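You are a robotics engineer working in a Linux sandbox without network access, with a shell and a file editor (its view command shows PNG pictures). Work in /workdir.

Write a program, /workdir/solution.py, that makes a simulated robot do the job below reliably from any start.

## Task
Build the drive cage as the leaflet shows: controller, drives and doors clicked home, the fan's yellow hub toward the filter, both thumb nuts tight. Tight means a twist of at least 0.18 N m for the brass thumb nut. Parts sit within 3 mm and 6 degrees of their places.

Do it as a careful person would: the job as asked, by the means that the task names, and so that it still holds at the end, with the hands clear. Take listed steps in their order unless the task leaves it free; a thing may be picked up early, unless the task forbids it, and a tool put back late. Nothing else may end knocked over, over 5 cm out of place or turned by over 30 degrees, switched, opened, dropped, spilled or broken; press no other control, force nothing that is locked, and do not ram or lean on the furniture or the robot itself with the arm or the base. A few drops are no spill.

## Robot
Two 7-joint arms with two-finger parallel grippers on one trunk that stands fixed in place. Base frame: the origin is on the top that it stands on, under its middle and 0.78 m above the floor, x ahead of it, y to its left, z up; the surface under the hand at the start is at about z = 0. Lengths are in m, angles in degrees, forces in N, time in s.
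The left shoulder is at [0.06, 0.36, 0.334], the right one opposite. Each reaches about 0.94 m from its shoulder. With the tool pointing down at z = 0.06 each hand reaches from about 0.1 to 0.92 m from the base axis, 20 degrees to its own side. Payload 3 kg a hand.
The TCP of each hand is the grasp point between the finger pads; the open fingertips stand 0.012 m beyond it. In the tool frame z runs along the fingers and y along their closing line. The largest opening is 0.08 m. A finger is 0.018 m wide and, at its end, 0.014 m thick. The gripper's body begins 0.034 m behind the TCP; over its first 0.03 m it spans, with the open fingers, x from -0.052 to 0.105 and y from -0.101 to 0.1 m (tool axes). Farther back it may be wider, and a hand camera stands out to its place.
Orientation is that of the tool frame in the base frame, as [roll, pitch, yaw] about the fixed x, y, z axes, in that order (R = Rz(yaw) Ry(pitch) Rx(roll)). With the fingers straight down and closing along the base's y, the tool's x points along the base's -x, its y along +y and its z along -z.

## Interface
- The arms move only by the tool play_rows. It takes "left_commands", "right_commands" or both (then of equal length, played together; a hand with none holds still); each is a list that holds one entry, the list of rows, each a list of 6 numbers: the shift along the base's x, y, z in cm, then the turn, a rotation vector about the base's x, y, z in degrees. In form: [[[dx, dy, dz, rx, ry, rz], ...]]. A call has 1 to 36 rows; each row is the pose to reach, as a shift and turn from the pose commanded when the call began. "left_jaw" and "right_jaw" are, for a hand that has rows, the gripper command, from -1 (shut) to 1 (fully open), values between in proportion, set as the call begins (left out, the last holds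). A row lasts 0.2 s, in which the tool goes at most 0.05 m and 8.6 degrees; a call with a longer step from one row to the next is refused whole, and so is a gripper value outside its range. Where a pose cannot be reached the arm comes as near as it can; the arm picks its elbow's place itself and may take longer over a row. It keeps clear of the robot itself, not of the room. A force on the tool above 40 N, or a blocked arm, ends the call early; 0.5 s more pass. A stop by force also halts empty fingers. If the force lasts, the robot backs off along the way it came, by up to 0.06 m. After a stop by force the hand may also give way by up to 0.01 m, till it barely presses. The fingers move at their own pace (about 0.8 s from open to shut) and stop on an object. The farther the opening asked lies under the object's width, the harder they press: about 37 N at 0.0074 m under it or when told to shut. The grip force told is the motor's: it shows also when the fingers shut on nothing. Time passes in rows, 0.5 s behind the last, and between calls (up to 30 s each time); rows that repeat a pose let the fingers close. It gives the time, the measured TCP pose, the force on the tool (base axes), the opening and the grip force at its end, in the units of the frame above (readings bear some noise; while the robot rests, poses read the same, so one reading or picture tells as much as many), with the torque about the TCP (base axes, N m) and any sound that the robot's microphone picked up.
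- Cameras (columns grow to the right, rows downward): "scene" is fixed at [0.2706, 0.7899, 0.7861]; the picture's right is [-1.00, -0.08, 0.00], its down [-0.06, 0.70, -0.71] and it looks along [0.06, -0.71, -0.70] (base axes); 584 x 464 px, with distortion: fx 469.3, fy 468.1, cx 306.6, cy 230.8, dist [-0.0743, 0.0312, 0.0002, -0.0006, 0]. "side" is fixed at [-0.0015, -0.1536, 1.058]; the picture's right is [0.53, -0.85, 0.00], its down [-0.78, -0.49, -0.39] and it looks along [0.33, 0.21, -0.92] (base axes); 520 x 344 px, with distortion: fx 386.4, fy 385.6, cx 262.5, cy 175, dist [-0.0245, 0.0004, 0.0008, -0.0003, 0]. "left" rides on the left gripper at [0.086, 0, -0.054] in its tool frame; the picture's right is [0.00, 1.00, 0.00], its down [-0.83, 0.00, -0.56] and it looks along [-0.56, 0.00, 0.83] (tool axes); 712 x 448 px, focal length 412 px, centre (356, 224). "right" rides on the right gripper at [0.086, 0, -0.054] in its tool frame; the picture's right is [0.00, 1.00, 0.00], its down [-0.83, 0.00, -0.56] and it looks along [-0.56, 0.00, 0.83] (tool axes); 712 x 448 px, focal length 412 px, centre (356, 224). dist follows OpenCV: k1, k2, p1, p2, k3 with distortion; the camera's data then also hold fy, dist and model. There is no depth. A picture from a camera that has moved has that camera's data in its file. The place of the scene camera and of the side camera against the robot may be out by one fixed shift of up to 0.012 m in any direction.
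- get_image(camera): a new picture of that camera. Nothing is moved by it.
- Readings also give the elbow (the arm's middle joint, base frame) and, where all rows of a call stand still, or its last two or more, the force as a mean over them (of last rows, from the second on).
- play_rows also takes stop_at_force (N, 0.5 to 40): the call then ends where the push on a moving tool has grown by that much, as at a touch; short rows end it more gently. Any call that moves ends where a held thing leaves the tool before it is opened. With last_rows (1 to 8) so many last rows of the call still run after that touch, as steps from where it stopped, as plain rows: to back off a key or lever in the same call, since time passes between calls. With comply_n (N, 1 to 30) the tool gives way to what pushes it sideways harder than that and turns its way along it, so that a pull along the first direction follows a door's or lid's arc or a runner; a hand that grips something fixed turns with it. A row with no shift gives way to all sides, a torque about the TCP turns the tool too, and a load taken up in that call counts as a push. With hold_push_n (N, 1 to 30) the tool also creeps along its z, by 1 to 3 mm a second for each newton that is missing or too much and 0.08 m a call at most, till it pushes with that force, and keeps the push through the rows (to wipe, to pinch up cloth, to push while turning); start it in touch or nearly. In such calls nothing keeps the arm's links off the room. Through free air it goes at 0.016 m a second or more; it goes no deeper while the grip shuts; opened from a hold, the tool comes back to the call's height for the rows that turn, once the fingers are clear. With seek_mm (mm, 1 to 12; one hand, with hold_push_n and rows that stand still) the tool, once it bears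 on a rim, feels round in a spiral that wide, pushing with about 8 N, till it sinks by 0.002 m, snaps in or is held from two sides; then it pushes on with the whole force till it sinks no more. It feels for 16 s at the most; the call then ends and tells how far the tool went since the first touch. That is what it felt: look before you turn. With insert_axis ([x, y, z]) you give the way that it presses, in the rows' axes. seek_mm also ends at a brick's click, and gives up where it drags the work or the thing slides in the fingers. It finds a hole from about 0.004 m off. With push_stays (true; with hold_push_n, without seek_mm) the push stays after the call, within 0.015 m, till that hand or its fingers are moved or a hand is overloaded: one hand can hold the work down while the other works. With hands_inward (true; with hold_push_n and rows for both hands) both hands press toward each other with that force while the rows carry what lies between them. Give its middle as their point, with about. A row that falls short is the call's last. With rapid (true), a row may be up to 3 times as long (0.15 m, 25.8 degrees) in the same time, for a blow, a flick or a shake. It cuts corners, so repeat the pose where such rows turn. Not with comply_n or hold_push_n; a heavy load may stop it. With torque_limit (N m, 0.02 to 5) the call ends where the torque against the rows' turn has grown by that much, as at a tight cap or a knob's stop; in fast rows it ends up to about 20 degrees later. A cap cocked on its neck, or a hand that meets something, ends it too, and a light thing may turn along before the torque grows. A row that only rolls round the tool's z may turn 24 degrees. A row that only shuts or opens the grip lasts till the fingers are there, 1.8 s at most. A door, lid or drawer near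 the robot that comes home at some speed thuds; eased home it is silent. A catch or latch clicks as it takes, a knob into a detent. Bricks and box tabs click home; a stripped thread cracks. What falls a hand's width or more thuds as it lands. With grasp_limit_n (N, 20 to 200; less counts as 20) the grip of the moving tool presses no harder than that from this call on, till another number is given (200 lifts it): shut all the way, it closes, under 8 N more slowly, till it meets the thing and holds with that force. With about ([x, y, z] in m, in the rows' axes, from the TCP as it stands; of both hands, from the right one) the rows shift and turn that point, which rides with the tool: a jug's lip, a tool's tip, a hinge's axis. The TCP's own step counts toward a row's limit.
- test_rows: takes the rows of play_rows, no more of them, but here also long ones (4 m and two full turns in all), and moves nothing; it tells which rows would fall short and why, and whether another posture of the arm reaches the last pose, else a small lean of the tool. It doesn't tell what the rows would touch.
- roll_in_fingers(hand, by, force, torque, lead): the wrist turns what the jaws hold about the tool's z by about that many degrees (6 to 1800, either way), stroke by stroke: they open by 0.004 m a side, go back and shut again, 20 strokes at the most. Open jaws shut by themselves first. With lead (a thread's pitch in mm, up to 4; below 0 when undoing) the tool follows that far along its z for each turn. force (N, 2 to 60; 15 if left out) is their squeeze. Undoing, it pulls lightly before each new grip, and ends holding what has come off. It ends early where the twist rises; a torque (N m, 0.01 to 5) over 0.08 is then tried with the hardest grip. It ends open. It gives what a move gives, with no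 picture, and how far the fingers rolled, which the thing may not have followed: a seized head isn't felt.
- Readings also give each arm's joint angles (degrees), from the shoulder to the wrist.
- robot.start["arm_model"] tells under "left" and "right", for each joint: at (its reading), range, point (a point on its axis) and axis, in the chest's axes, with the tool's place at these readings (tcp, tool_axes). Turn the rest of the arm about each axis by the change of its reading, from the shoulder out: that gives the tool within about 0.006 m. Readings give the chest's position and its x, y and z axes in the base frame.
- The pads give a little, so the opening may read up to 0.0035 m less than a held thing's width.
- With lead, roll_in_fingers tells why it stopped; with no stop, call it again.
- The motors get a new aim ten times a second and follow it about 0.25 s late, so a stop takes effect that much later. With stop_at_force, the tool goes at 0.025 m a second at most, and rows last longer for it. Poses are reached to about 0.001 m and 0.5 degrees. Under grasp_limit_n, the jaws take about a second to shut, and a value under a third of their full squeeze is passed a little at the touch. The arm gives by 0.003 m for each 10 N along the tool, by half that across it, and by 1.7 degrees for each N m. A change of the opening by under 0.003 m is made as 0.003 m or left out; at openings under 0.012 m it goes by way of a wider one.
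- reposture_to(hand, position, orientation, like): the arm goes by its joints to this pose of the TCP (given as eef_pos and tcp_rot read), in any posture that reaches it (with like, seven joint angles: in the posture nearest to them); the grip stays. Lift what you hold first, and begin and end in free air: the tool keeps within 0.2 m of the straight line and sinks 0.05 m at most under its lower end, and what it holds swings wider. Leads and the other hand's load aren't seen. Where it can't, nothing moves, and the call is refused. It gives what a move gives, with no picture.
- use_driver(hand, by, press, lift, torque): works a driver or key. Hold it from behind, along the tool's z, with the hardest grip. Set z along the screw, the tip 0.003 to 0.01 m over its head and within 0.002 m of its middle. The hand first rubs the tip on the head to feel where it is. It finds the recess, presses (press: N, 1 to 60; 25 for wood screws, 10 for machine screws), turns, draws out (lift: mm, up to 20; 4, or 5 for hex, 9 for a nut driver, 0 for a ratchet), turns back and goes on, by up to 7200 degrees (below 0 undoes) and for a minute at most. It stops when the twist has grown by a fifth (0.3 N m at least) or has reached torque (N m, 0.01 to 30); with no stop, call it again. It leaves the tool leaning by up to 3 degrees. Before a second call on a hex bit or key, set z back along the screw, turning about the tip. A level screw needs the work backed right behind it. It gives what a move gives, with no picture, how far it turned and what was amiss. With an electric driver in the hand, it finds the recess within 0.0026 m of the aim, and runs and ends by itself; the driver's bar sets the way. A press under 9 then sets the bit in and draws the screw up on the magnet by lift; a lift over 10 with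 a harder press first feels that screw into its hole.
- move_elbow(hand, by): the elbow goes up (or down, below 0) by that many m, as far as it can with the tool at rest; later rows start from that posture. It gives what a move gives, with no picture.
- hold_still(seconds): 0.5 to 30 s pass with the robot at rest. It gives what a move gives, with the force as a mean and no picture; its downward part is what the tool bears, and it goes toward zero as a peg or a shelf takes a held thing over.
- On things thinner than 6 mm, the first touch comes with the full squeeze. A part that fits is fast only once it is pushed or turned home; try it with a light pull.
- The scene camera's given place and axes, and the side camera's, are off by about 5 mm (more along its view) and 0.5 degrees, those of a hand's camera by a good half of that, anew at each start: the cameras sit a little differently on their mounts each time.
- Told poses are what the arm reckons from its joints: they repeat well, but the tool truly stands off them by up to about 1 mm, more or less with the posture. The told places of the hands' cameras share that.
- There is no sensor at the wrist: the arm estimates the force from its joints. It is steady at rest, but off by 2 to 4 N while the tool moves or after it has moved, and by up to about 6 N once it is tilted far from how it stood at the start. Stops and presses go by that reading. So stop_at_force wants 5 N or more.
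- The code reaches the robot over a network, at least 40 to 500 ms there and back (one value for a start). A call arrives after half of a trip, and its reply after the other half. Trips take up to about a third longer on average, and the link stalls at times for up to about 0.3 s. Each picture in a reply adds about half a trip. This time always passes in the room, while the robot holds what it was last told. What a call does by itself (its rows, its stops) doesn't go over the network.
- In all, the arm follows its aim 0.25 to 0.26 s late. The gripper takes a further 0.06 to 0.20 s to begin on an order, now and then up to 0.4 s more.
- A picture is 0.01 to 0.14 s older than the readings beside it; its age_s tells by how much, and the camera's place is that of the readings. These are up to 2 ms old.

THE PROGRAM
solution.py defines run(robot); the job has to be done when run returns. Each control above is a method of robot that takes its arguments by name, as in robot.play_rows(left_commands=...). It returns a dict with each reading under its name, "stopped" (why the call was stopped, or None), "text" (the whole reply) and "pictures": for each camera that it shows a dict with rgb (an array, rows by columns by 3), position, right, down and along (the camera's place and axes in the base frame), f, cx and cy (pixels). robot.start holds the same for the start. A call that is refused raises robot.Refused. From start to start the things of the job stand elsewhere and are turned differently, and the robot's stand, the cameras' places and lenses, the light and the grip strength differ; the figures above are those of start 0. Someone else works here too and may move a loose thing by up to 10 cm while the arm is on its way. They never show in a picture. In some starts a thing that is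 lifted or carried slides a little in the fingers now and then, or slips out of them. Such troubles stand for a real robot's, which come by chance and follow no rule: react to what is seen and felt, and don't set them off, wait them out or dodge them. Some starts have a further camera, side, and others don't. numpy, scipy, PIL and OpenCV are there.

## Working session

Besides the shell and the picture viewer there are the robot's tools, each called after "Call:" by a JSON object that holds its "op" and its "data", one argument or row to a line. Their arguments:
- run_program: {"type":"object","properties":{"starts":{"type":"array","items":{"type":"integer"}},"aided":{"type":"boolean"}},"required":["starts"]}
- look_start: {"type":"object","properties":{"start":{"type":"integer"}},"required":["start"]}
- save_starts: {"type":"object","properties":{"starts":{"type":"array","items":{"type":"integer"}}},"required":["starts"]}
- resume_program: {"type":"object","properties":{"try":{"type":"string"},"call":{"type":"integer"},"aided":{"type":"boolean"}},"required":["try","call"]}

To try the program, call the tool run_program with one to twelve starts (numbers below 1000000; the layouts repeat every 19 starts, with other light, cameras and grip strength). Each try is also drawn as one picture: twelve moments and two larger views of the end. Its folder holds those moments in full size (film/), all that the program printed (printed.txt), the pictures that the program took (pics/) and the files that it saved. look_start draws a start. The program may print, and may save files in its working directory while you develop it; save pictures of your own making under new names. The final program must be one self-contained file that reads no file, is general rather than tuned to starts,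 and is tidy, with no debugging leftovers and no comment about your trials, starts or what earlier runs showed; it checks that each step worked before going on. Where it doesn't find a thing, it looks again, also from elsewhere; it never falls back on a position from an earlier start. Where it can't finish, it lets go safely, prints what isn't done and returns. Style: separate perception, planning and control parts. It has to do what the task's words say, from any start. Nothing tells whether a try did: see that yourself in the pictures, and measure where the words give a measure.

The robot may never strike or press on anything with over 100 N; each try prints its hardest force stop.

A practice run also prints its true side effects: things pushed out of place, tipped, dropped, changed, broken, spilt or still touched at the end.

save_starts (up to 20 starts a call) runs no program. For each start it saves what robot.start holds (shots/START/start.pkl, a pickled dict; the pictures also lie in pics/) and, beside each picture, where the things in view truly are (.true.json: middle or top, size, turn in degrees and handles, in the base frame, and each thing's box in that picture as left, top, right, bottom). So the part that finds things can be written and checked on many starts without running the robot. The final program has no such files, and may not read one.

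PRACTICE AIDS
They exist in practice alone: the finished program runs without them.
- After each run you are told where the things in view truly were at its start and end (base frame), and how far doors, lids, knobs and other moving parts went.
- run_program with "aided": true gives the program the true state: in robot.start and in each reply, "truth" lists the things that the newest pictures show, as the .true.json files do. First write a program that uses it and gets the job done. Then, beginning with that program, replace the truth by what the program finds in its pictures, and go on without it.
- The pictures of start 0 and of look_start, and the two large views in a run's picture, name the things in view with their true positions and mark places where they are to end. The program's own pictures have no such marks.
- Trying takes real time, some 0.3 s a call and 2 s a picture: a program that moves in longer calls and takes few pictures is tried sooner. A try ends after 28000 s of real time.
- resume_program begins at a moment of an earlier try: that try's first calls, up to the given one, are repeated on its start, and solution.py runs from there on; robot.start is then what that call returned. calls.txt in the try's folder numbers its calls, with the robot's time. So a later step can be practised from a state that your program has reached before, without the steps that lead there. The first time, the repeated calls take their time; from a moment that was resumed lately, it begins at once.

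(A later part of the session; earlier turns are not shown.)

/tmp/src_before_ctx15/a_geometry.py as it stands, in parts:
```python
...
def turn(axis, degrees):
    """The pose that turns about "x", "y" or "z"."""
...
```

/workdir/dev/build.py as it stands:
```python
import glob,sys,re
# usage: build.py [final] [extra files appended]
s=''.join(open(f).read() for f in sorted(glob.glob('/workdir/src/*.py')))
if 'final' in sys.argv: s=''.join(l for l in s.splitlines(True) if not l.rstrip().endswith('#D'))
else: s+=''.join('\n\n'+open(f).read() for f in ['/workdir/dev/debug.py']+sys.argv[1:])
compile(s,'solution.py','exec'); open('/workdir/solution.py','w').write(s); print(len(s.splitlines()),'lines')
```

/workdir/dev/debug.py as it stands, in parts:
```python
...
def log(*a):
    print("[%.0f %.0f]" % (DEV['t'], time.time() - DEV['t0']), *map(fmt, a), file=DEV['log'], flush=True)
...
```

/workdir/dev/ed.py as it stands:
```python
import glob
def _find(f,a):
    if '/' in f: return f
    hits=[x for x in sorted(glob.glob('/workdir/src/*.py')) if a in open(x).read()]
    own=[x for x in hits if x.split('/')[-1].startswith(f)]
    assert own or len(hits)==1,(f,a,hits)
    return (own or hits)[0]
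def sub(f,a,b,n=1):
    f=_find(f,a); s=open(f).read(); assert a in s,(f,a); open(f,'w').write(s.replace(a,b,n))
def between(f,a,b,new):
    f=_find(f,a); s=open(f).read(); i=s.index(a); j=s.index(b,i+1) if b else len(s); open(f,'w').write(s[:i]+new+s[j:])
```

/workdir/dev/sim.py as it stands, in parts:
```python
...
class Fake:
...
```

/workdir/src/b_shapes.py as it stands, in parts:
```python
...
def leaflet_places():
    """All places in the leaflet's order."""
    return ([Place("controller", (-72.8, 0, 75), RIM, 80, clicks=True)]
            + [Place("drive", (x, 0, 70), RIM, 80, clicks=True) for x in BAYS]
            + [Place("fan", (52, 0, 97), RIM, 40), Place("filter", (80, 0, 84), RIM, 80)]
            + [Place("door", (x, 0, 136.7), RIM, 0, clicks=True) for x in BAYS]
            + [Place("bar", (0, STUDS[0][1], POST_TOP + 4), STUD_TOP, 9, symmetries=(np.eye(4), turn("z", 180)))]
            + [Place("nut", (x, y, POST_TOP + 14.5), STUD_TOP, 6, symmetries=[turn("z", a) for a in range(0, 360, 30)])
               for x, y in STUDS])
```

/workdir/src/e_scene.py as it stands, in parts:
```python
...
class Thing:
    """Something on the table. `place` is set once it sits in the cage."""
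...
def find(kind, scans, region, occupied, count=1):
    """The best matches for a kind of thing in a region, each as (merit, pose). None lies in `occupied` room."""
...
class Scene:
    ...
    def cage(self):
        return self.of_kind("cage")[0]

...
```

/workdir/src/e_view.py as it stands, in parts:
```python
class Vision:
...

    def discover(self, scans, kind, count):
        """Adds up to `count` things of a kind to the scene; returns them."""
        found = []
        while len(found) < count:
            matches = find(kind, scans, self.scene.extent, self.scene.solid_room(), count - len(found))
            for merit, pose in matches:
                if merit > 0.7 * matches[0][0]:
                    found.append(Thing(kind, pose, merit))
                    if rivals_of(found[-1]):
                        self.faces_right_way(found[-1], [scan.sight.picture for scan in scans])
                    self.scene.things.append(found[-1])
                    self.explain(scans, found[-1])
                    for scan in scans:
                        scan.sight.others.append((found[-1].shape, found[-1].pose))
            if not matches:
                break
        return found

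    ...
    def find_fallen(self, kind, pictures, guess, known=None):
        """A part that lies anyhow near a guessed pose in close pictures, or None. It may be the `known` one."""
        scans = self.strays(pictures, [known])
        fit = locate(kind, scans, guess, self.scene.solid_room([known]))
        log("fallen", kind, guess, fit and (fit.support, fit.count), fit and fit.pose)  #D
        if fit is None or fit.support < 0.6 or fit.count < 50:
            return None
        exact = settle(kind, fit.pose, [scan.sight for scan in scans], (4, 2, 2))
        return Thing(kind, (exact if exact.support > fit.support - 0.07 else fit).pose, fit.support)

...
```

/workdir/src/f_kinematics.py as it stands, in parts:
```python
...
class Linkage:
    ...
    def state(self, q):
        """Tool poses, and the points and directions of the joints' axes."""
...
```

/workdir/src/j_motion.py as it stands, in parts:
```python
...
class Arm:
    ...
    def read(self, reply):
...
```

```bash
cd /workdir; cat dev/sim.py | cut -c1-190; cat dev/par.sh
```

```text
"""offline kinematic harness: sim.py LAYOUT[:SEED] ... ; env SLIP, MOVE, FROM, V"""
exec(open('/workdir/dev/lib.py').read())
import types
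PATIENCE=float(os.environ.get('PAT',PATIENCE)); SLIP=float(os.environ.get('SLIP',0)); MOVE=float(os.environ.get('MOVE',0))
class Body:
    def __init__(s,kind,pose): s.kind,s.pose,s.place,s.rise,s.shape,s.tight=kind,pose.copy(),None,0,SHAPES[kind],False
    def boxes(s): return HULLS[s.kind].at(s.pose)
class Fake:
    class Refused(Exception): pass
    def __init__(s,start,state,seed):
        s.start=start; s.t=state['t']; s.rng=np.random.default_rng(seed); s.arms={h:Arm(h,start) for h in HANDS}; s.notes=[]
        for a,d in zip(s.arms.values(),state['arms']): a.q,a.gap=np.array(d['q']),d['gap']; a.aim=a.tool=d['tool']; s.step(a,a.tool) if setattr(a,'load',None) is None else 0; a.fall=None
        s.bodies=[Body(k,p) for k,p,*_ in state['things']]; s.cage=s.bodies[0]; s.extent=state['extent']; s.calls=0; s.drops=0; s.picks=0
        cy=s.cage.pose[1,3]; s.table=((-.05,.80),(cy-.605,cy+.48))
    def note(s,*a): s.notes.append(' '.join(map(fmt,a))); log('  ##',*a)
    def reply(s,stopped=None,text='',heard=None):
        r=dict(stopped=stopped,text=text+'t: ',t=s.t); s.calls+=1
        if heard: r['heard']=heard
        for h,a in s.arms.items():
            r.update({h+'_joint angles':a.q,h+'_finger_gap':a.gap,h+'_force':np.zeros(3),h+'_eef_pos':a.tool[:3,3],h+'_tcp_rot':Rotation.from_matrix(a.tool[:3,:3]).as_euler('xyz',degrees=Tru
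        return r
    def setq(s,a,q):
        a.q=q; a.tool=a.linkage.state(q)[0][0]
        if a.load: a.load.pose=a.tool@inverse(a.hold)
    def check(s,a,what):
        o=[x for x in s.arms.values() if x is not a][0]
        hand=(PALM.grown(-3)+finger_boxes(a.gap)).at(a.tool); links=a.body.boxes(a.q,slice(1,None)).grown(-8); load=a.load.boxes() if a.load else NO_BOXES
        things=[(b.kind,b.boxes()) for b in s.bodies if b is not a.load]+[('mast',MAST),('bases',a.body.base+o.body.base),('other',o.body.boxes(o.q).grown(-8)+(PALM+finger_boxes(o.gap)).at(o
            ('table',Boxes.spanning((pm(2000),pm(2000),(-200,-1)))),('wall',Boxes.spanning((pm(2000),(s.table[1][0]/MM-600,s.table[1][0]/MM-150),pm(2000))))]
        allb=sum((b for _,b in things),NO_BOXES)
        for name,mine in (('hand',hand),('links',links),('load',load)):
            if mine.clearance(allb)<-1.2*MM:
                for k,b in things:
                    c=mine.clearance(b)
                    if c<-1.2*MM and not(name=='load' and (k=='cage' and a.load.pose[2,3]>.06 and tilt_of(a.load.pose)<5 or k.endswith('rest') and tilt_of(a.load.pose)<5)) and (name,k) not i
                        s.seen.add((name,k)); s.note('COLLISION',what,a.hand,name,k,c/MM,a.tool)
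    def land(s,b,spread,tumble):
        R=b.pose[:3,:3]; st=[x for x in STANCES[b.kind] if x.steady]
        if tumble: st=[x for x in st if x.tilt>0 or b.kind in('bar','nut')]; stance=st[s.rng.integers(len(st))]; yaw=s.rng.uniform(0,360)
        else: stance=max(STANCES[b.kind],key=lambda x:(b.pose@inverse(x.pose))[2,2]); yaw=heading(b.pose@inverse(stance.pose))
        if b.kind=='nut' and not tumble and 73<tilt_of(b.pose)<111:
            b.pose=shift(*b.pose[:2,3],.0128)@turn('z',np.degrees(np.arctan2(b.pose[1,2],b.pose[0,2])))@turn('y',90); return
        room=sum((o.boxes() for o in s.bodies if o is not b),MAST+s.arms['left'].body.base+s.arms['right'].body.base)
        for k in range(400):
            xy=b.pose[:2,3]+s.rng.normal(size=2)*(spread+k*.0005); p=stance.placed(*xy,0,yaw)
            if HULLS[b.kind].at(p).clearance(room)>0 and all(lo+.03<v<hi-.03 for v,(lo,hi) in zip(xy,s.table)): break
        b.pose=p
    def let_go(s,a,fell=False):
        b,a.load,a.fall=a.load,None,None
        for pl in s.job.places:
            for sym in pl.symmetries:
                d=inverse(s.cage.pose@pl.pose@sym)@b.pose
                if pl.kind==b.kind and np.linalg.norm(d[:2,3])<.003 and gap_between(d,np.eye(4))[1]<5 and d[2,3]<pl.entry+.01*fell:
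                    b.place=pl; b.rise=.0062 if b.kind=='nut' else .0011*pl.clicks; b.pose=shift(z=b.rise)@s.cage.pose@pl.pose@sym; return
        low=carry(b.pose,b.shape.corners)[:,2].min()
        if low>.03 and not fell: s.note('LETGO HIGH',b.kind,b.pose)
        s.land(b,.02 if low>.03 else 0,low>.03)
        if fell: s.drops+=1; log('  ## fell',b.kind,b.pose)
    def jaw(s,a,v):
        want=(v+1)*.04
        if a.load and want>a.gap+MM: s.let_go(a)
        if a.load: return
        for b in s.bodies:
            if b.kind=='nut' and b.place and want<.02 and np.linalg.norm(b.pose[:3,3]-a.tool[:3,3])<.015 and abs(a.gap-NUT_OPENING)<.001: a.gap=.0245; return
            if b.kind in TRUE_NAMES and want<a.gap and np.linalg.norm(b.pose[:3,3]-a.tool[:3,3])<.13:
                if want==0 and _near_is(b,a): b.pose=swivelled(b.pose,W.skew,a.tool[:3,3])
                l=carry(inverse(a.tool)@b.pose,skin_of(b.kind)); l=l[(np.abs(l[:,0])<.009)&(l[:,2]>-.0065)&(l[:,2]<.0122)&(np.abs(l[:,1])<a.gap/2+.002)]
                if len(l)>3 and np.ptp(l[:,1])>want:
                    b.pose=shift(*(a.tool[:3,1]*-(l[:,1].max()+l[:,1].min())/2))@b.pose
                    a.gap=np.ptp(l[:,1])-.0008; a.load=b; b.place=None; a.hold=inverse(b.pose)@a.tool; s.picks+=1
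                    a.fall=s.rng.integers(2,7) if s.rng.random()<SLIP else None; a.slide=s.rng.random()<SLIP; return
        a.gap=want
    def meddle(s,a):
        if a.load and a.load.pose[2,3]>.16 and a.slide:
            a.slide=False; a.hold=a.hold@turn('y',s.rng.uniform(-6,6))@shift(s.rng.uniform(-.002,.002),0,-s.rng.uniform(0,.004)); s.setq(a,a.q); log('  ## slid')
        if a.load and a.fall is not None:
            a.fall-=1
            if a.fall<=0 and a.load.pose[2,3]>.05: s.let_go(a,True); a.gap=0.; return True
        if s.rng.random()<MOVE:
            c=[b for b in s.bodies if b.kind in('door','nut') and b.place is None and all(b is not x.load and np.linalg.norm(x.tool[:3,3]-b.pose[:3,3])>.15 for x in s.arms.values())]
            if c: b=c[s.rng.integers(len(c))]; s.land(b,.05,False); log('  ## moved',b.kind,b.pose)
    def step(s,a,goal):
        q=a.q; L=a.linkage
        for _ in range(8):
            (tool,),(points,),(axes,)=L.state(q); e=np.r_[goal[:3,3]-tool[:3,3],cv2.Rodrigues(goal[:3,:3]@tool[:3,:3].T)[0].ravel()]
            if np.linalg.norm(e)<2e-5: break
            J=np.c_[np.cross(axes,tool[:3,3]-points),axes].T; q=np.clip(q+np.clip(np.degrees(J.T@np.linalg.solve(J@J.T+1e-5*np.eye(6),e)),-12,12),L.range[:,0],L.range[:,1])
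        s.setq(a,q)
    def play_rows(s,stop_at_force=None,**k):
        h=[h for h in HANDS if h+'_commands' in k][0]; a=s.arms[h]; rows=k[h+'_commands'][0]; A=a.aim; s.seen=set(); s.t+=.5+.2*len(rows)
        if 'torque_limit' in k:
            b=min([b for b in s.bodies if b.kind=='nut'],key=lambda b:np.linalg.norm(b.pose[:3,3]-a.tool[:3,3])); return s.reply('the torque grew' if b.tight else None)
        if h+'_jaw' in k: s.jaw(a,k[h+'_jaw'])
        for r in rows:
            P=frame(A[:3,3]+np.array(r[:3])/100,cv2.Rodrigues(np.radians(r[3:]))[0]@A[:3,:3])
            col=[x for x in s.arms.values() if x is not a][0].body.column; c=PALM.at(P).clearance(col,.03)
            if P[2,3]<.15 and c<.024 and c<PALM.at(a.tool).clearance(col,.03)-1e-4 and np.linalg.norm((P-a.tool)[:3,3])>.002: s.note('COLUMN',h,P); a.aim=a.tool; return s.reply(text='out of 
            s.step(a,P); a.aim=P
            stop="the force on the tool changed by as much as was asked; the commanded pose now lies on the row's line"
            if stop_at_force and a.gap<.001 and not a.load:
                for b in s.bodies:
                    if b.place and b.kind!='nut':
                        top=carry(b.pose,np.array(PRESS_POINTS[b.kind])*MM)
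                        if np.linalg.norm(top[:2]-a.tool[:2,3])<.004 and a.tool[2,3]-FINGERTIP<top[2]:
                            snap=b.rise>0 and stop_at_force>15
                            if snap: b.pose=shift(z=-b.rise)@b.pose; b.rise=0
                            return s.reply(stop,heard='snap' if snap else None)
            if stop_at_force and a.load and carry(a.load.pose,a.load.shape.corners)[:,2].min()<-MM and r[2]<0: return s.reply(stop)
            s.check(a,'rows')
        if gap_between(a.aim,a.tool)[0]>.003: s.note('SHORT',h,a.aim,a.q); return s.reply(text='out of reach')
        if s.meddle(a): a.aim=a.tool; return s.reply('the held thing left the tool')
        return s.reply()
    def reposture_to(s,hand,position,orientation,like):
        a=s.arms[hand]; o=[x for x in s.arms.values() if x is not a][0]; q0=a.q; q1=np.array(like); s.seen=set()
        path=q0+np.linspace(0,1,2+int(np.abs(q1-q0).max()/4))[:,None]*(q1-q0)
        if (a.body.boxes(path,slice(1,None))+PALM.at(a.linkage.state(path)[0])).clearance(o.body.boxes(o.q)+PALM.at(o.tool))<0: s.note('refused',hand); raise s.Refused()
        for q in path: s.setq(a,q); s.check(a,'swing')
        a.aim=frame(position,Rotation.from_euler('xyz',orientation,degrees=True).as_matrix()); s.step(a,a.aim); s.t+=.75+np.abs(q1-q0).max()/38
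        s.meddle(a); return s.reply()
    def roll_in_fingers(s,hand,by,**k):
        a=s.arms[hand]; s.t+=by/15
        if a.load: s.let_go(a)
        b=min([b for b in s.bodies if b.kind=='nut'],key=lambda b:np.linalg.norm(b.pose[:3,3]-a.tool[:3,3]))
        d=min(b.rise,min(by,940)/360*MM); b.rise-=d; b.pose=shift(z=-d)@b.pose; s.step(a,shift(z=-d)@a.aim); a.aim=a.tool; a.gap=.032; b.tight=b.rise<1e-6
        return s.reply(text='the twist at the wrist rose to the torque asked for' if b.tight else '')
    def hold_still(s,seconds): return s.reply()
    def visible(s,b,p):
        a=s.arms[p.hand]; cam=p.tool@a.mount; c=carry(b.pose,b.shape.centre); l=carry(inverse(cam),c)
        if l[2]<.02 or abs(l[0]/l[2])>.8 or abs(l[1]/l[2])>.5: return False
        for aim in [c]+list(carry(b.pose,b.shape.corners[::3]))[:6]:
            d=np.linalg.norm(aim-cam[:3,3]); pts=cam[:3,3]+np.linspace(.1,1-.012/d,40)[:,None]*(aim-cam[:3,3])
            room=sum((o.boxes() for o in s.bodies if o is not b and not o.kind.endswith('rest')),p.around)
            if Boxes.dots(pts).clearance(room)>0: return True
        return False
W=None
def _near_is(b,a): return W.target is not None and np.allclose(W.target.pose,b.pose,atol=1e-4)
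_again=Planner.grasp_again
def _grasp_again(self,arm,thing,*a):
    W.target=Thing(thing.kind,thing.pose.copy()); g=_again(self,arm,thing,*a); W.skew=g.skew if g else 0; return g
Planner.grasp_again=_grasp_again
def _snap(self,arm):
    o=self.planner.partner(arm); W.t+=.3; W.pics+=1
    return types.SimpleNamespace(hand=arm.hand,tool=arm.tool,gap=arm.gap,around=MAST+arm.body.base+o.body.base+o.boxes(),balance=lambda g:None)
Motion.snap=_snap
def _near(thing,within): 
    c=[b for b in W.bodies if b.kind==thing.kind and np.linalg.norm(b.pose[:3,3]-thing.pose[:3,3])<within]
    return min(c,key=lambda b:np.linalg.norm(b.pose[:3,3]-thing.pose[:3,3])) if c else None
def _track(self,thing,pictures):
    b=_near(thing,.014)
    if not b or not any(W.visible(b,p) for p in pictures) or b.kind!='nut' and gap_between(b.pose,thing.pose)[1]>20: return False
    thing.pose=b.pose.copy(); return True
def _discover(self,scans,kind,count,region=None):
    out=[]
    for b in W.bodies:
        if len(out)<count and b.kind==kind and b.place is None and not any(t.kind==kind and np.linalg.norm(t.pose[:3,3]-b.pose[:3,3])<.01 for t in self.scene.things) and any(W.visible(b,p) f
            out.append(Thing(kind,b.pose.copy())); self.scene.things.append(out[-1])
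    return out
def _rise(self,thing,pictures):
    b=[b for b in W.bodies if b.place is thing.place]
    return b[0].rise if b and any(W.visible(b[0],p) for p in pictures) else None
def _held(thing,tool,sights,anew):
    b=[a.load for a in W.arms.values() if a.load]
    return types.SimpleNamespace(pose=b[0].pose.copy() if b else thing.pose,support=.9*len(b),count=99)
Vision.track,Vision.discover,Vision.rise_in_place,Vision.held_pose=_track,_discover,_rise,staticmethod(_held)
Vision.scans=lambda s,p,without=():p; Vision.sight=Vision.anchored=lambda s,p,without=():p; Vision.faces_right_way=lambda s,t,p:True
if os.path.exists('/workdir/dev/sim_more.py'): exec(open('/workdir/dev/sim_more.py').read())
def log_reply(c,r): DEV['t']=r['t']
def simulate(k,seed=0,prepare=None):
    global W
    start,state=pickle.load(open('/workdir/dev/states/%d.pkl'%k,'rb'))
    if seed:
        r=np.random.default_rng(seed*977+k); state['things']=[(t[0],shift(*r.normal(size=2)*.0006)@swivelled(t[1],r.normal()*(1.2 if t[0] in('door','nut') else .2)),*t[2:]) if t[0] in('door'
    W=Fake(start,state,seed*100+k); W.pics=0; W.target=None; j=W.job=Job(W); dev_restore(j,state,True); j.done=0
    for a in j.arms: a.read(W.reply()); a.aim=a.tool
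    DEV.update(job=j,t=W.t,t0=time.time(),log=open('/tmp/sim_%d_%d.log'%(k,seed),'w'))
    for pl in j.places[:int(os.environ.get('FROM',0))]:
        t=[t for t in j.scene.things if t.kind==pl.kind and t.place is None][0]; b=_near(t,.001); t.pose=j.scene.cage.pose@pl.pose; b.pose=t.pose.copy(); t.place=b.place=pl; j.done+=1
    if prepare: prepare(j)
    t0=time.process_time(); out='OK'; troubles=[]
    global print
    print=lambda *a,**k:(troubles.append(' '.join(map(str,a))) if 'file' not in k else __builtins__.print(*a,**k))
    try: j.build()
    except Trouble as t: out='FAILED at %d: %s'%(j.done,t)
    except Exception: out=traceback.format_exc()[-700:]
    else: j.finish()
    del print
    if out=='OK' and not all(b.place and b.rise<1e-6 for b in W.bodies if b.kind in TRUE_NAMES): out='WRONG'
    import collections
    print('%d:%d'%(k,seed),out,'| cpu %.0f robot %.0f calls %d pics %d picks %d drops %d'%(time.process_time()-t0,W.t,W.calls,W.pics,W.picks,W.drops),dict(collections.Counter(troubles)),flus
    for n in W.notes[:int(os.environ.get('V',4))]: print('     ',n[:170])
    return j
if __name__=='__main__' and sys.argv[0].endswith('sim.py'):
    for a in sys.argv[1:]: simulate(*map(int,a.split(':')))
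#!/bin/bash
# par.sh case...: the harness on two cores
export OMP_NUM_THREADS=1
printf '%s\n' "$@" | xargs -P 2 -n 1 timeout ${TO:-500} python3 /workdir/dev/sim.py
```

```bash
cd /workdir; for r in runs/06[0-3]_*; do python3 - "$r" <<'E'
import sys,re
r=sys.argv[1]
try: t=open(r+'/log.txt').read()
except: sys.exit()
i=t.find('=== fill bar')
seg=t[i:t.find('=== fill nut',i)]
print(r, [l[:150] for l in seg.splitlines() if 'pick' in l or 'set down' in l or 'TROUBLE' in l])
E
done 2>&1 | cut -c1-260
```

```text
runs/061_start80 []
runs/062_start101 ['[894 691] pick bar right <484.6 -325.6 19.1|0.0 0.1 90.9> hold <-38.0 0.0 4.0|180.0 0.0 180.0> 0.03']
runs/062_start83 ['[1065 783] pick bar right <455.6 -228.2 19.0|-0.0 -0.0 90.1> hold <-38.0 0.0 4.0|180.0 0.0 180.0> 0.03']
runs/062_start86 ['[992 701] pick bar right <460.1 -248.4 19.0|0.0 -0.2 89.9> hold <-38.0 0.0 4.0|180.0 0.0 180.0> 0.03']
runs/062_start89 ['[1219 880] pick bar right <469.1 -106.5 19.0|0.0 -0.1 94.5> hold <-38.0 0.0 4.0|180.0 0.0 180.0> 0.03', '[1254 896] set down <480.0 -350.0 4.0|0.0 0.0 90.0>', '[1267 901] pick bar right <480.0 -350.0 4.0|0.0 0.0 90.0> hold <-38.0 0.0 9.5|180
runs/062_start92 ['[971 746] pick bar right <474.4 -220.5 19.0|0.0 -0.1 93.0> hold <-38.0 0.0 4.0|180.0 0.0 180.0> 0.03']
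runs/062_start95 ['[1007 710] pick bar right <463.2 -128.6 19.1|0.0 -0.2 84.0> hold <-38.0 0.0 4.0|180.0 0.0 180.0> 0.03']
runs/062_start99 ['[1214 793] pick bar right <432.4 -286.1 19.0|0.0 0.0 77.4> hold <-38.0 0.0 4.0|180.0 0.0 180.0> 0.03']
runs/063_start100 ['[854 681] pick bar right <446.2 -191.5 19.1|0.0 -0.2 76.6> hold <-38.0 0.0 4.0|180.0 0.0 180.0> 0.03']
runs/063_start103 ['[904 717] pick bar right <532.0 -249.4 19.0|0.0 0.1 92.3> hold <38.0 0.0 4.0|180.0 0.0 0.0> 0.03']
runs/063_start106 ['[1033 829] pick bar right <401.3 -160.5 19.0|0.0 0.1 92.4> hold <-38.0 0.0 9.5|180.0 0.0 180.0> 0.03']
runs/063_start93 ['[1056 771] pick bar right <451.7 -283.8 19.0|0.0 -0.3 88.4> hold <-38.0 0.0 4.0|180.0 0.0 180.0> 0.03']
runs/063_start94 ['[1002 767] pick bar right <459.6 -255.0 19.1|0.0 -0.6 90.2> hold <-38.0 0.0 4.0|180.0 0.0 180.0> 0.03']
runs/063_start97 ['[1040 836] pick bar right <458.2 -297.4 19.0|0.1 -0.0 91.7> hold <-38.0 0.0 4.0|180.0 0.0 180.0> 0.03']
runs/063_start98 ['[927 771] pick bar right <409.5 -305.0 19.1|0.0 -0.0 89.8> hold <-38.0 0.0 4.0|180.0 0.0 180.0> 0.03']
```

```bash
cd /workdir; cp -r src /tmp/src_before_bar; python3 - <<'E'
exec(open('/workdir/dev/ed.py').read())
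sub('b_','''STUD_TOP, 9, symmetries=(np.eye(4), turn("z", 180)))]''','''STUD_TOP, 9)]''')
sub('e_view','''                    found.append(Thing(kind, pose, merit))
''','''                    found.append(Thing(kind, headed_like(pose, self.scene.cage.pose) if kind == "bar" else pose, merit))
''')
E
grep -n "def swivelled" -B12 -A12 src/a_geometry.py; grep -n "def heading" -A6 src/a_geometry.py; grep -n "bar" src/*.py | cut -c1-170; grep -n "cage" runs/063_start103/log.txt | head -5 | cut -c1-200
```

```text
88-    """How far two poses are apart: metres and degrees."""
89-    cosine = (np.trace(A[:3, :3].T @ B[:3, :3]) - 1) / 2
90-    return np.linalg.norm(A[:3, 3] - B[:3, 3]), np.degrees(np.arccos(np.clip(cosine, -1, 1)))
91-
92-
93-def blend(A, B, shares):
94-    """Poses on the straight way from A to B."""
95-    spin = rotation_vector(B[:3, :3] @ A[:3, :3].T)
96-    return [frame(A[:3, 3] + s * (B[:3, 3] - A[:3, 3]), cv2.Rodrigues(s * spin)[0] @ A[:3, :3])
97-            for s in shares]
98-
99-
100:def swivelled(T, degrees, about=None):
101-    """A pose turned about the vertical through a point, or through its own origin."""
102-    pivot = shift(*(T[:3, 3] if about is None else about))
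103-    return pivot @ turn("z", degrees) @ inverse(pivot) @ T
104-
105-
106-def tilt_of(T):
107-    return np.degrees(np.arccos(np.clip(T[2, 2], -1, 1)))
108-
109-
110-def heading(T):
111-    return np.degrees(np.arctan2(T[1, 0], T[0, 0]))
112-
110:def heading(T):
111-    return np.degrees(np.arctan2(T[1, 0], T[0, 0]))
112-
113-
114-class Solid:
115-    """A convex body of one colour. `bevel` is the radius of its edges; `plain` edges are not fitted."""
116-
src/a_geometry.py:1:"""Builds the drive cage: controller, drives, fan, filter, doors, lock bar and thumb nuts.
src/b_shapes.py:66:    "bar rest": rest_shape(120, 40, 15, *[((x - 4, x + 4), (7, 33)) for x in pm(61)]),
src/b_shapes.py:84:    "bar": Shape([prism(clipped(110, 9, 1.2), 2, pm(4), "orange", bevel=0.3)]
src/b_shapes.py:90:PARTS = ("bar", "door", "controller", "filter", "drive", "fan", "nut")  # the easiest to tell first
src/b_shapes.py:91:RESTS = {"controller": ("drive rest", (42, 0)), "fan": ("fan rest", (-77, 0)), "bar": ("bar rest", (0, -20))}
src/b_shapes.py:110:            + [Place("bar", (0, STUDS[0][1], POST_TOP + 4), STUD_TOP, 9)]
src/d_search.py:91:        self.steady = self.tilt > 0 or kind in ("fan", "bar", "nut")  # the others topple easily when upright
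src/d_search.py:92:        self.bases = (0.0, 0.008, 0.015)[:2 + (kind == "bar")]  # the table, a rest's plate, the saddles on it
src/d_search.py:222:    "bar": lying("bar", (0, 0, 4), "orange", (0,), yaws=180),
src/d_tumbled.py:5:LOOKALIKES = {"fan": [turn("x", angle) for angle in (0, 90, 180, 270)], "bar": [np.eye(4), turn("x", 180)]}
src/e_scene.py:102:    """Points of the table that no scan shows bare, and that the room of the known things doesn't account for."""
src/e_scene.py:104:    points, bare = np.stack([x, y, np.zeros(x.shape)], -1), np.zeros(x.shape)
src/e_scene.py:107:        bare = np.maximum(bare, seen * scan.tint(at, TINTS.index("table")))
src/e_scene.py:108:    points = points[::3, ::3][ndimage.binary_opening(bare < 0.3, np.ones((3, 3)))[::3, ::3]]
src/e_view.py:55:                    found.append(Thing(kind, headed_like(pose, self.scene.cage.pose) if kind == "bar" else pose, merit))
src/h_grasps.py:88:    if kind == "bar":
src/i_planner.py:12:                "door": (0, -11, 14.4), "bar": (0, 0, 4)}
src/k_job.py:69:                likely = scene.of_kind(kind) or scene.of_kind("drive" if kind in ("controller", "filter") else "bar")
32:[65 70] mount left <-0.8 -0.8 -2.6|0.0 -0.1 -0.3> cage <339.5 30.9 -0.7|-0.0 0.0 -90.1>
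33:[65 75] mount right <-2.3 -0.6 -5.1|0.1 0.1 0.1> cage <340.0 30.5 0.0|-0.0 0.0 -89.9>
37:[65 261]     cage 0.35 <339.8 30.7 -0.3|-0.0 0.0 -90.0> 
79:[127 301]     cage 0.35 <339.8 30.7 -0.3|-0.0 0.0 -90.0> 
```

```bash
cd /workdir; python3 - <<'E'
exec(open('/workdir/dev/ed.py').read())
sub('e_view','''found.append(Thing(kind, headed_like(pose, self.scene.cage.pose) if kind == "bar" else pose, merit))''','''found.append(self.thing_at(kind, pose, merit))''')
sub('e_view','''    def discover(self, scans, kind, count):''','''    def thing_at(self, kind, pose, merit):
        """A thing that was found. The bar's ends are alike, so it counts as lying the way round in which it goes on."""
        if kind == "bar" and pose[:3, 0] @ self.scene.cage.pose[:3, 0] < 0:
            pose = pose @ turn("z", 180)
        return Thing(kind, pose, merit)

    def discover(self, scans, kind, count):''')
sub('e_view','''        return Thing(kind, (exact if''','''        return self.thing_at(kind, (exact if''')
sub('/workdir/dev/sim.py','''    W=Fake(start,state,seed*100+k)''','''    state['things']=[(t[0],t[1]@turn('z',180),*t[2:]) if t[0]=='bar' and t[1][:3,0]@state['things'][0][1][:3,0]<0 else t for t in state['things']]
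    W=Fake(start,state,seed*100+k)''')
E
python3 dev/build.py; sed -n 84,96p src/h_grasps.py; time FROM=11 V=2 dev/par.sh $(for i in $(seq 0 18); do echo $i:2; done) | cut -c1-200
```

```text
3262 lines
                + edge_pinches(kind, pm(2.5), (-64, 46), 38))
    if kind == "door":
        return pinches(kind, "y", (-34.3, -2.3), (pm(4), (-0.9, 14.4)), grid([0, *range(-12, 13)], range(7, 19)),
                       both_ways(15, 70, 80, 100, 115), (10, 6))
    if kind == "bar":
        return pinches(kind, "y", pm(9), (pm(110), pm(4)), grid((0, 38, -38, 44, -44), (4, 9.5)), (0,), (10, 7))
    return [Grasp(turn("z", yaw) @ g.hold, g.width, g.opening, g.cost, yaw) for yaw in range(0, 360, 30)
            for g in pinches(kind, "y", pm(12.8), (pm(9), (-2.5, 6.5)), [(0, 7.5), (0, 10)], (0,))[::2]]


@functools.cache
def skin_of(kind):
    """Points all over a part's surface."""
0:2 OK | cpu 6 robot 429 calls 80 pics 28 picks 3 drops 0 {}
      COLLISION rows right hand nut -5.32 <361.3 232.0 160.4|180.0 0.0 -90.0>
      COLLISION rows left hand nut -3.36 <362.7 32.0 160.4|-180.0 -0.0 45.0>
1:2 OK | cpu 11 robot 453 calls 93 pics 30 picks 4 drops 0 {}
      COLLISION rows right hand nut -5.97 <311.9 280.3 160.2|-180.0 -0.0 -135.0>
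      COLLISION rows right hand nut -3.48 <312.6 80.4 160.2|180.0 -0.0 -135.0>
2:2 OK | cpu 6 robot 454 calls 93 pics 30 picks 4 drops 0 {}
      COLLISION rows right hand nut -5.97 <363.2 129.9 160.2|180.0 -0.0 -135.0>
      COLLISION rows left hand nut -3.53 <361.7 -70.1 160.3|180.0 0.0 -45.0>
3:2 OK | cpu 11 robot 443 calls 91 pics 30 picks 4 drops 0 {}
      COLLISION rows right hand nut -3.45 <311.3 81.0 160.3|180.0 -0.0 -135.0>
      COLLISION rows right hand nut -3.42 <311.5 -119.0 160.3|180.0 -0.0 -135.0>
4:2 OK | cpu 12 robot 459 calls 94 pics 30 picks 4 drops 0 {}
      COLLISION rows left hand nut -3.42 <312.0 130.6 160.3|180.0 0.0 135.0>
      COLLISION rows right hand nut -5.35 <312.3 -69.4 160.4|180.0 -0.0 -0.0>
5:2 OK | cpu 5 robot 433 calls 79 pics 28 picks 3 drops 0 {}
      COLLISION rows right hand nut -3.46 <362.2 230.1 160.4|-180.0 0.0 45.0>
6:2 OK | cpu 4 robot 425 calls 78 pics 28 picks 3 drops 0 {}
      COLLISION rows right hand nut -3.40 <362.9 30.1 160.6|180.0 0.0 -45.0>
      COLLISION rows right hand nut -5.37 <362.2 -169.9 160.7|-180.0 0.0 180.0>
7:2 OK | cpu 3 robot 430 calls 80 pics 28 picks 3 drops 0 {}
      COLLISION rows right hand nut -5.37 <363.6 129.8 160.5|180.0 0.0 -90.0>
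      COLLISION rows left hand nut -3.37 <362.7 -70.2 160.5|180.0 0.0 -45.0>
8:2 OK | cpu 5 robot 478 calls 106 pics 32 picks 5 drops 0 {}
      COLLISION rows right load bar rest -1.52 <462.9 -256.1 22.5|-180.0 -0.0 -10.1>
      COLLISION rows right hand nut -5.34 <361.5 -70.2 160.3|180.0 -0.0 -0.0>
9:2 OK | cpu 4 robot 454 calls 93 pics 28 picks 4 drops 0 {}
      COLLISION rows right hand nut -5.38 <262.5 180.5 160.2|180.0 -0.0 -179.9>
      COLLISION rows right hand nut -3.46 <262.1 -19.6 160.3|180.0 -0.0 -135.0>
10:2 OK | cpu 2 robot 422 calls 78 pics 28 picks 3 drops 0 {}
      COLLISION rows right hand nut -3.39 <360.3 -69.3 160.4|180.0 -0.0 -135.0>
11:2 OK | cpu 9 robot 433 calls 81 pics 28 picks 3 drops 0 {}
      COLLISION rows right hand nut -3.54 <363.2 229.5 160.4|-180.0 -0.0 -135.0>
      COLLISION rows left hand nut -5.98 <361.5 29.5 160.5|-180.0 0.0 45.0>
12:2 OK | cpu 9 robot 439 calls 82 pics 28 picks 3 drops 0 {}
      COLLISION rows right hand nut -3.52 <313.2 230.2 160.3|-180.0 0.0 -135.0>
      COLLISION rows left hand nut -3.35 <311.8 30.3 160.3|180.0 0.0 135.0>
13:2 OK | cpu 3 robot 427 calls 78 pics 28 picks 3 drops 0 {}
      COLLISION rows right hand nut -5.97 <363.0 230.7 160.0|180.0 -0.0 -135.0>
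15:2 OK | cpu 2 robot 424 calls 78 pics 28 picks 3 drops 0 {}
      COLLISION rows right hand nut -3.40 <362.4 180.4 160.1|180.0 -0.0 -135.0>
14:2 OK | cpu 5 robot 433 calls 79 pics 26 picks 3 drops 0 {}
      COLLISION rows left hand nut -5.97 <311.5 129.5 160.4|180.0 0.0 135.0>
16:2 OK | cpu 6 robot 447 calls 94 pics 30 picks 4 drops 0 {}
      COLLISION rows left hand nut -5.97 <361.2 130.4 160.6|180.0 0.0 45.0>
      COLLISION rows right hand nut -5.37 <361.7 -69.7 160.6|180.0 0.0 -90.0>
17:2 OK | cpu 6 robot 428 calls 79 pics 28 picks 3 drops 0 {}
      COLLISION rows right hand nut -3.49 <363.0 129.2 160.5|180.0 -0.0 -135.0>
18:2 OK | cpu 14 robot 445 calls 91 pics 30 picks 4 drops 0 {}
      COLLISION rows right hand nut -3.36 <361.5 129.9 160.2|180.0 0.0 -45.0>
      COLLISION rows right hand nut -3.35 <362.8 -70.1 160.2|180.0 -0.0 -135.0>
real	1m16.624s
user	2m16.409s
sys	0m1.164s
```

```bash
cd /workdir; for i in $(seq 0 18); do echo -n "$i: "; grep -E "pick |set down" /tmp/sim_${i}_2.log | sed -E 's/^\[[^]]*\] //' | awk '{printf "%s %s %s | ", $1,$2,$3}' | cut -c1-150; echo; done; grep -E "pick |set down|COLL" /tmp/sim_8_2.log | cut -c1-170
```

```text
0: pick bar right | pick nut right | pick nut left | 

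1: pick bar right | pick nut right | pick nut right | set down <510.0 | pick nut right | 

2: pick bar right | pick nut right | pick nut left | set down <480.0 | pick nut left | 

3: pick bar right | pick nut right | pick nut right | set down <540.0 | pick nut right | 

4: pick bar right | pick nut left | pick nut right | set down <420.0 | pick nut right | 

5: pick bar right | pick nut right | pick nut left | 

6: pick bar right | pick nut right | pick nut right | 

7: pick bar right | pick nut right | pick nut left | 

8: pick bar right | pick nut left | set down <480.0 | pick nut left | pick nut right | set down <660.0 | pick nut right | 

9: pick bar left | pick nut right | pick nut right | set down <510.0 | pick nut right | 

10: pick bar right | pick nut right | pick nut right | 

11: pick bar right | pick nut right | pick nut left | 

12: pick bar right | pick nut right | pick nut left | 

13: pick bar right | pick nut right | pick nut right | 

14: pick bar left | pick nut left | pick nut left | 

15: pick bar right | pick nut right | pick nut right | 

16: pick bar right | pick nut left | pick nut right | set down <630.0 | pick nut right | 

17: pick bar right | pick nut right | pick nut left | 

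18: pick bar right | pick nut right | pick nut right | set down <600.0 | pick nut right | 

[0 0] pick bar right <531.7 -250.5 19.1|-0.0 0.1 -87.8> hold <38.0 0.0 4.0|180.0 0.0 0.0> 0.03
[29 2] pick nut left <436.2 20.1 6.4|0.1 0.1 -3.3> hold <-2.1 0.4 8.4|179.9 7.9 -11.8> 0.04
[45 2] set down <480.0 145.0 6.5|0.1 0.1 -18.3>
[53 3] pick nut left <480.0 145.0 6.5|0.1 0.1 -18.3> hold <0.0 0.0 7.5|180.0 0.0 -0.0> 0.04
[248 4] pick nut right <463.7 -256.3 9.1|-11.5 -20.2 20.3> hold <4.0 -2.1 12.6|180.0 23.1 -28.4> 0.04
[259 4]   ## COLLISION rows right load bar rest -1.52 <462.9 -256.1 22.5|-180.0 -0.0 -10.1>
[264 4] set down <660.0 -245.0 6.6|0.4 0.7 28.4>
[272 5] pick nut right <660.0 -245.0 6.6|0.4 0.7 28.4> hold <0.0 0.0 7.5|180.0 0.0 -30.0> 0.04
[460 5]   ## COLLISION rows right hand nut -5.34 <361.5 -70.2 160.3|180.0 -0.0 -0.0>
```

```bash
cd /workdir; pkill -f sim.py; python3 dev/build.py final && python3 dev/unused.py; awk 'length>120' solution.py; grep -n -i -E "trial|debug|\blog\(|log_|open\(|pickle|truth|TODO|layout|earlier|start [0-9]" solution.py | head; sed -n 1,30p solution.py; cp solution.py dev/solution_final_064.py; python3 -c "import ast;ast.parse(open('/workdir/solution.py').read())"
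```

```text
3141 lines
never used: [('run', 3132)]
undefined: set()
222:        """A box around each solid of a shape, but for those that lie within an earlier one."""
804:        fits = np.log(0.05 + 0.95 * agreed / np.maximum(weighed, 1e-3))
843:                trials = best + size * random.normal(size=(50, 4)) * [stride, stride, 2 * MM * (self.top < 0.04), 4]
844:                trials[0], trials[:, 2] = best, np.clip(trials[:, 2], 0, 0.02)
845:                merits = self.scores(trials, scans)
846:                best, size = trials[merits.argmax()], size * (1.0 if merits.max() > merits[0] + 0.01 else 0.6)
917:        votes, views = votes + seen * np.log(stray[at] + 0.01), views + seen
"""Builds the drive cage: controller, drives, fan, filter, doors, lock bar and thumb nuts.

The file has four parts: geometry and the shapes of the parts, perception (the hand cameras and
model fitting), planning (kinematics, clearance, grasps) and control (motions and the job itself).
Lengths are in metres and angles in degrees, except that shapes are written in millimetres.
"""
import copy
import functools
import heapq
import itertools
import time

import cv2
import numpy as np
from scipy import ndimage
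from scipy.spatial import ConvexHull
from scipy.spatial.transform import Rotation

MM = 1e-3
UP = np.array([0.0, 0.0, 1.0])
HANDS = ("left", "right")


# ======================================================================================
# Geometry
# ======================================================================================

def pm(half):
    return -half, half
```

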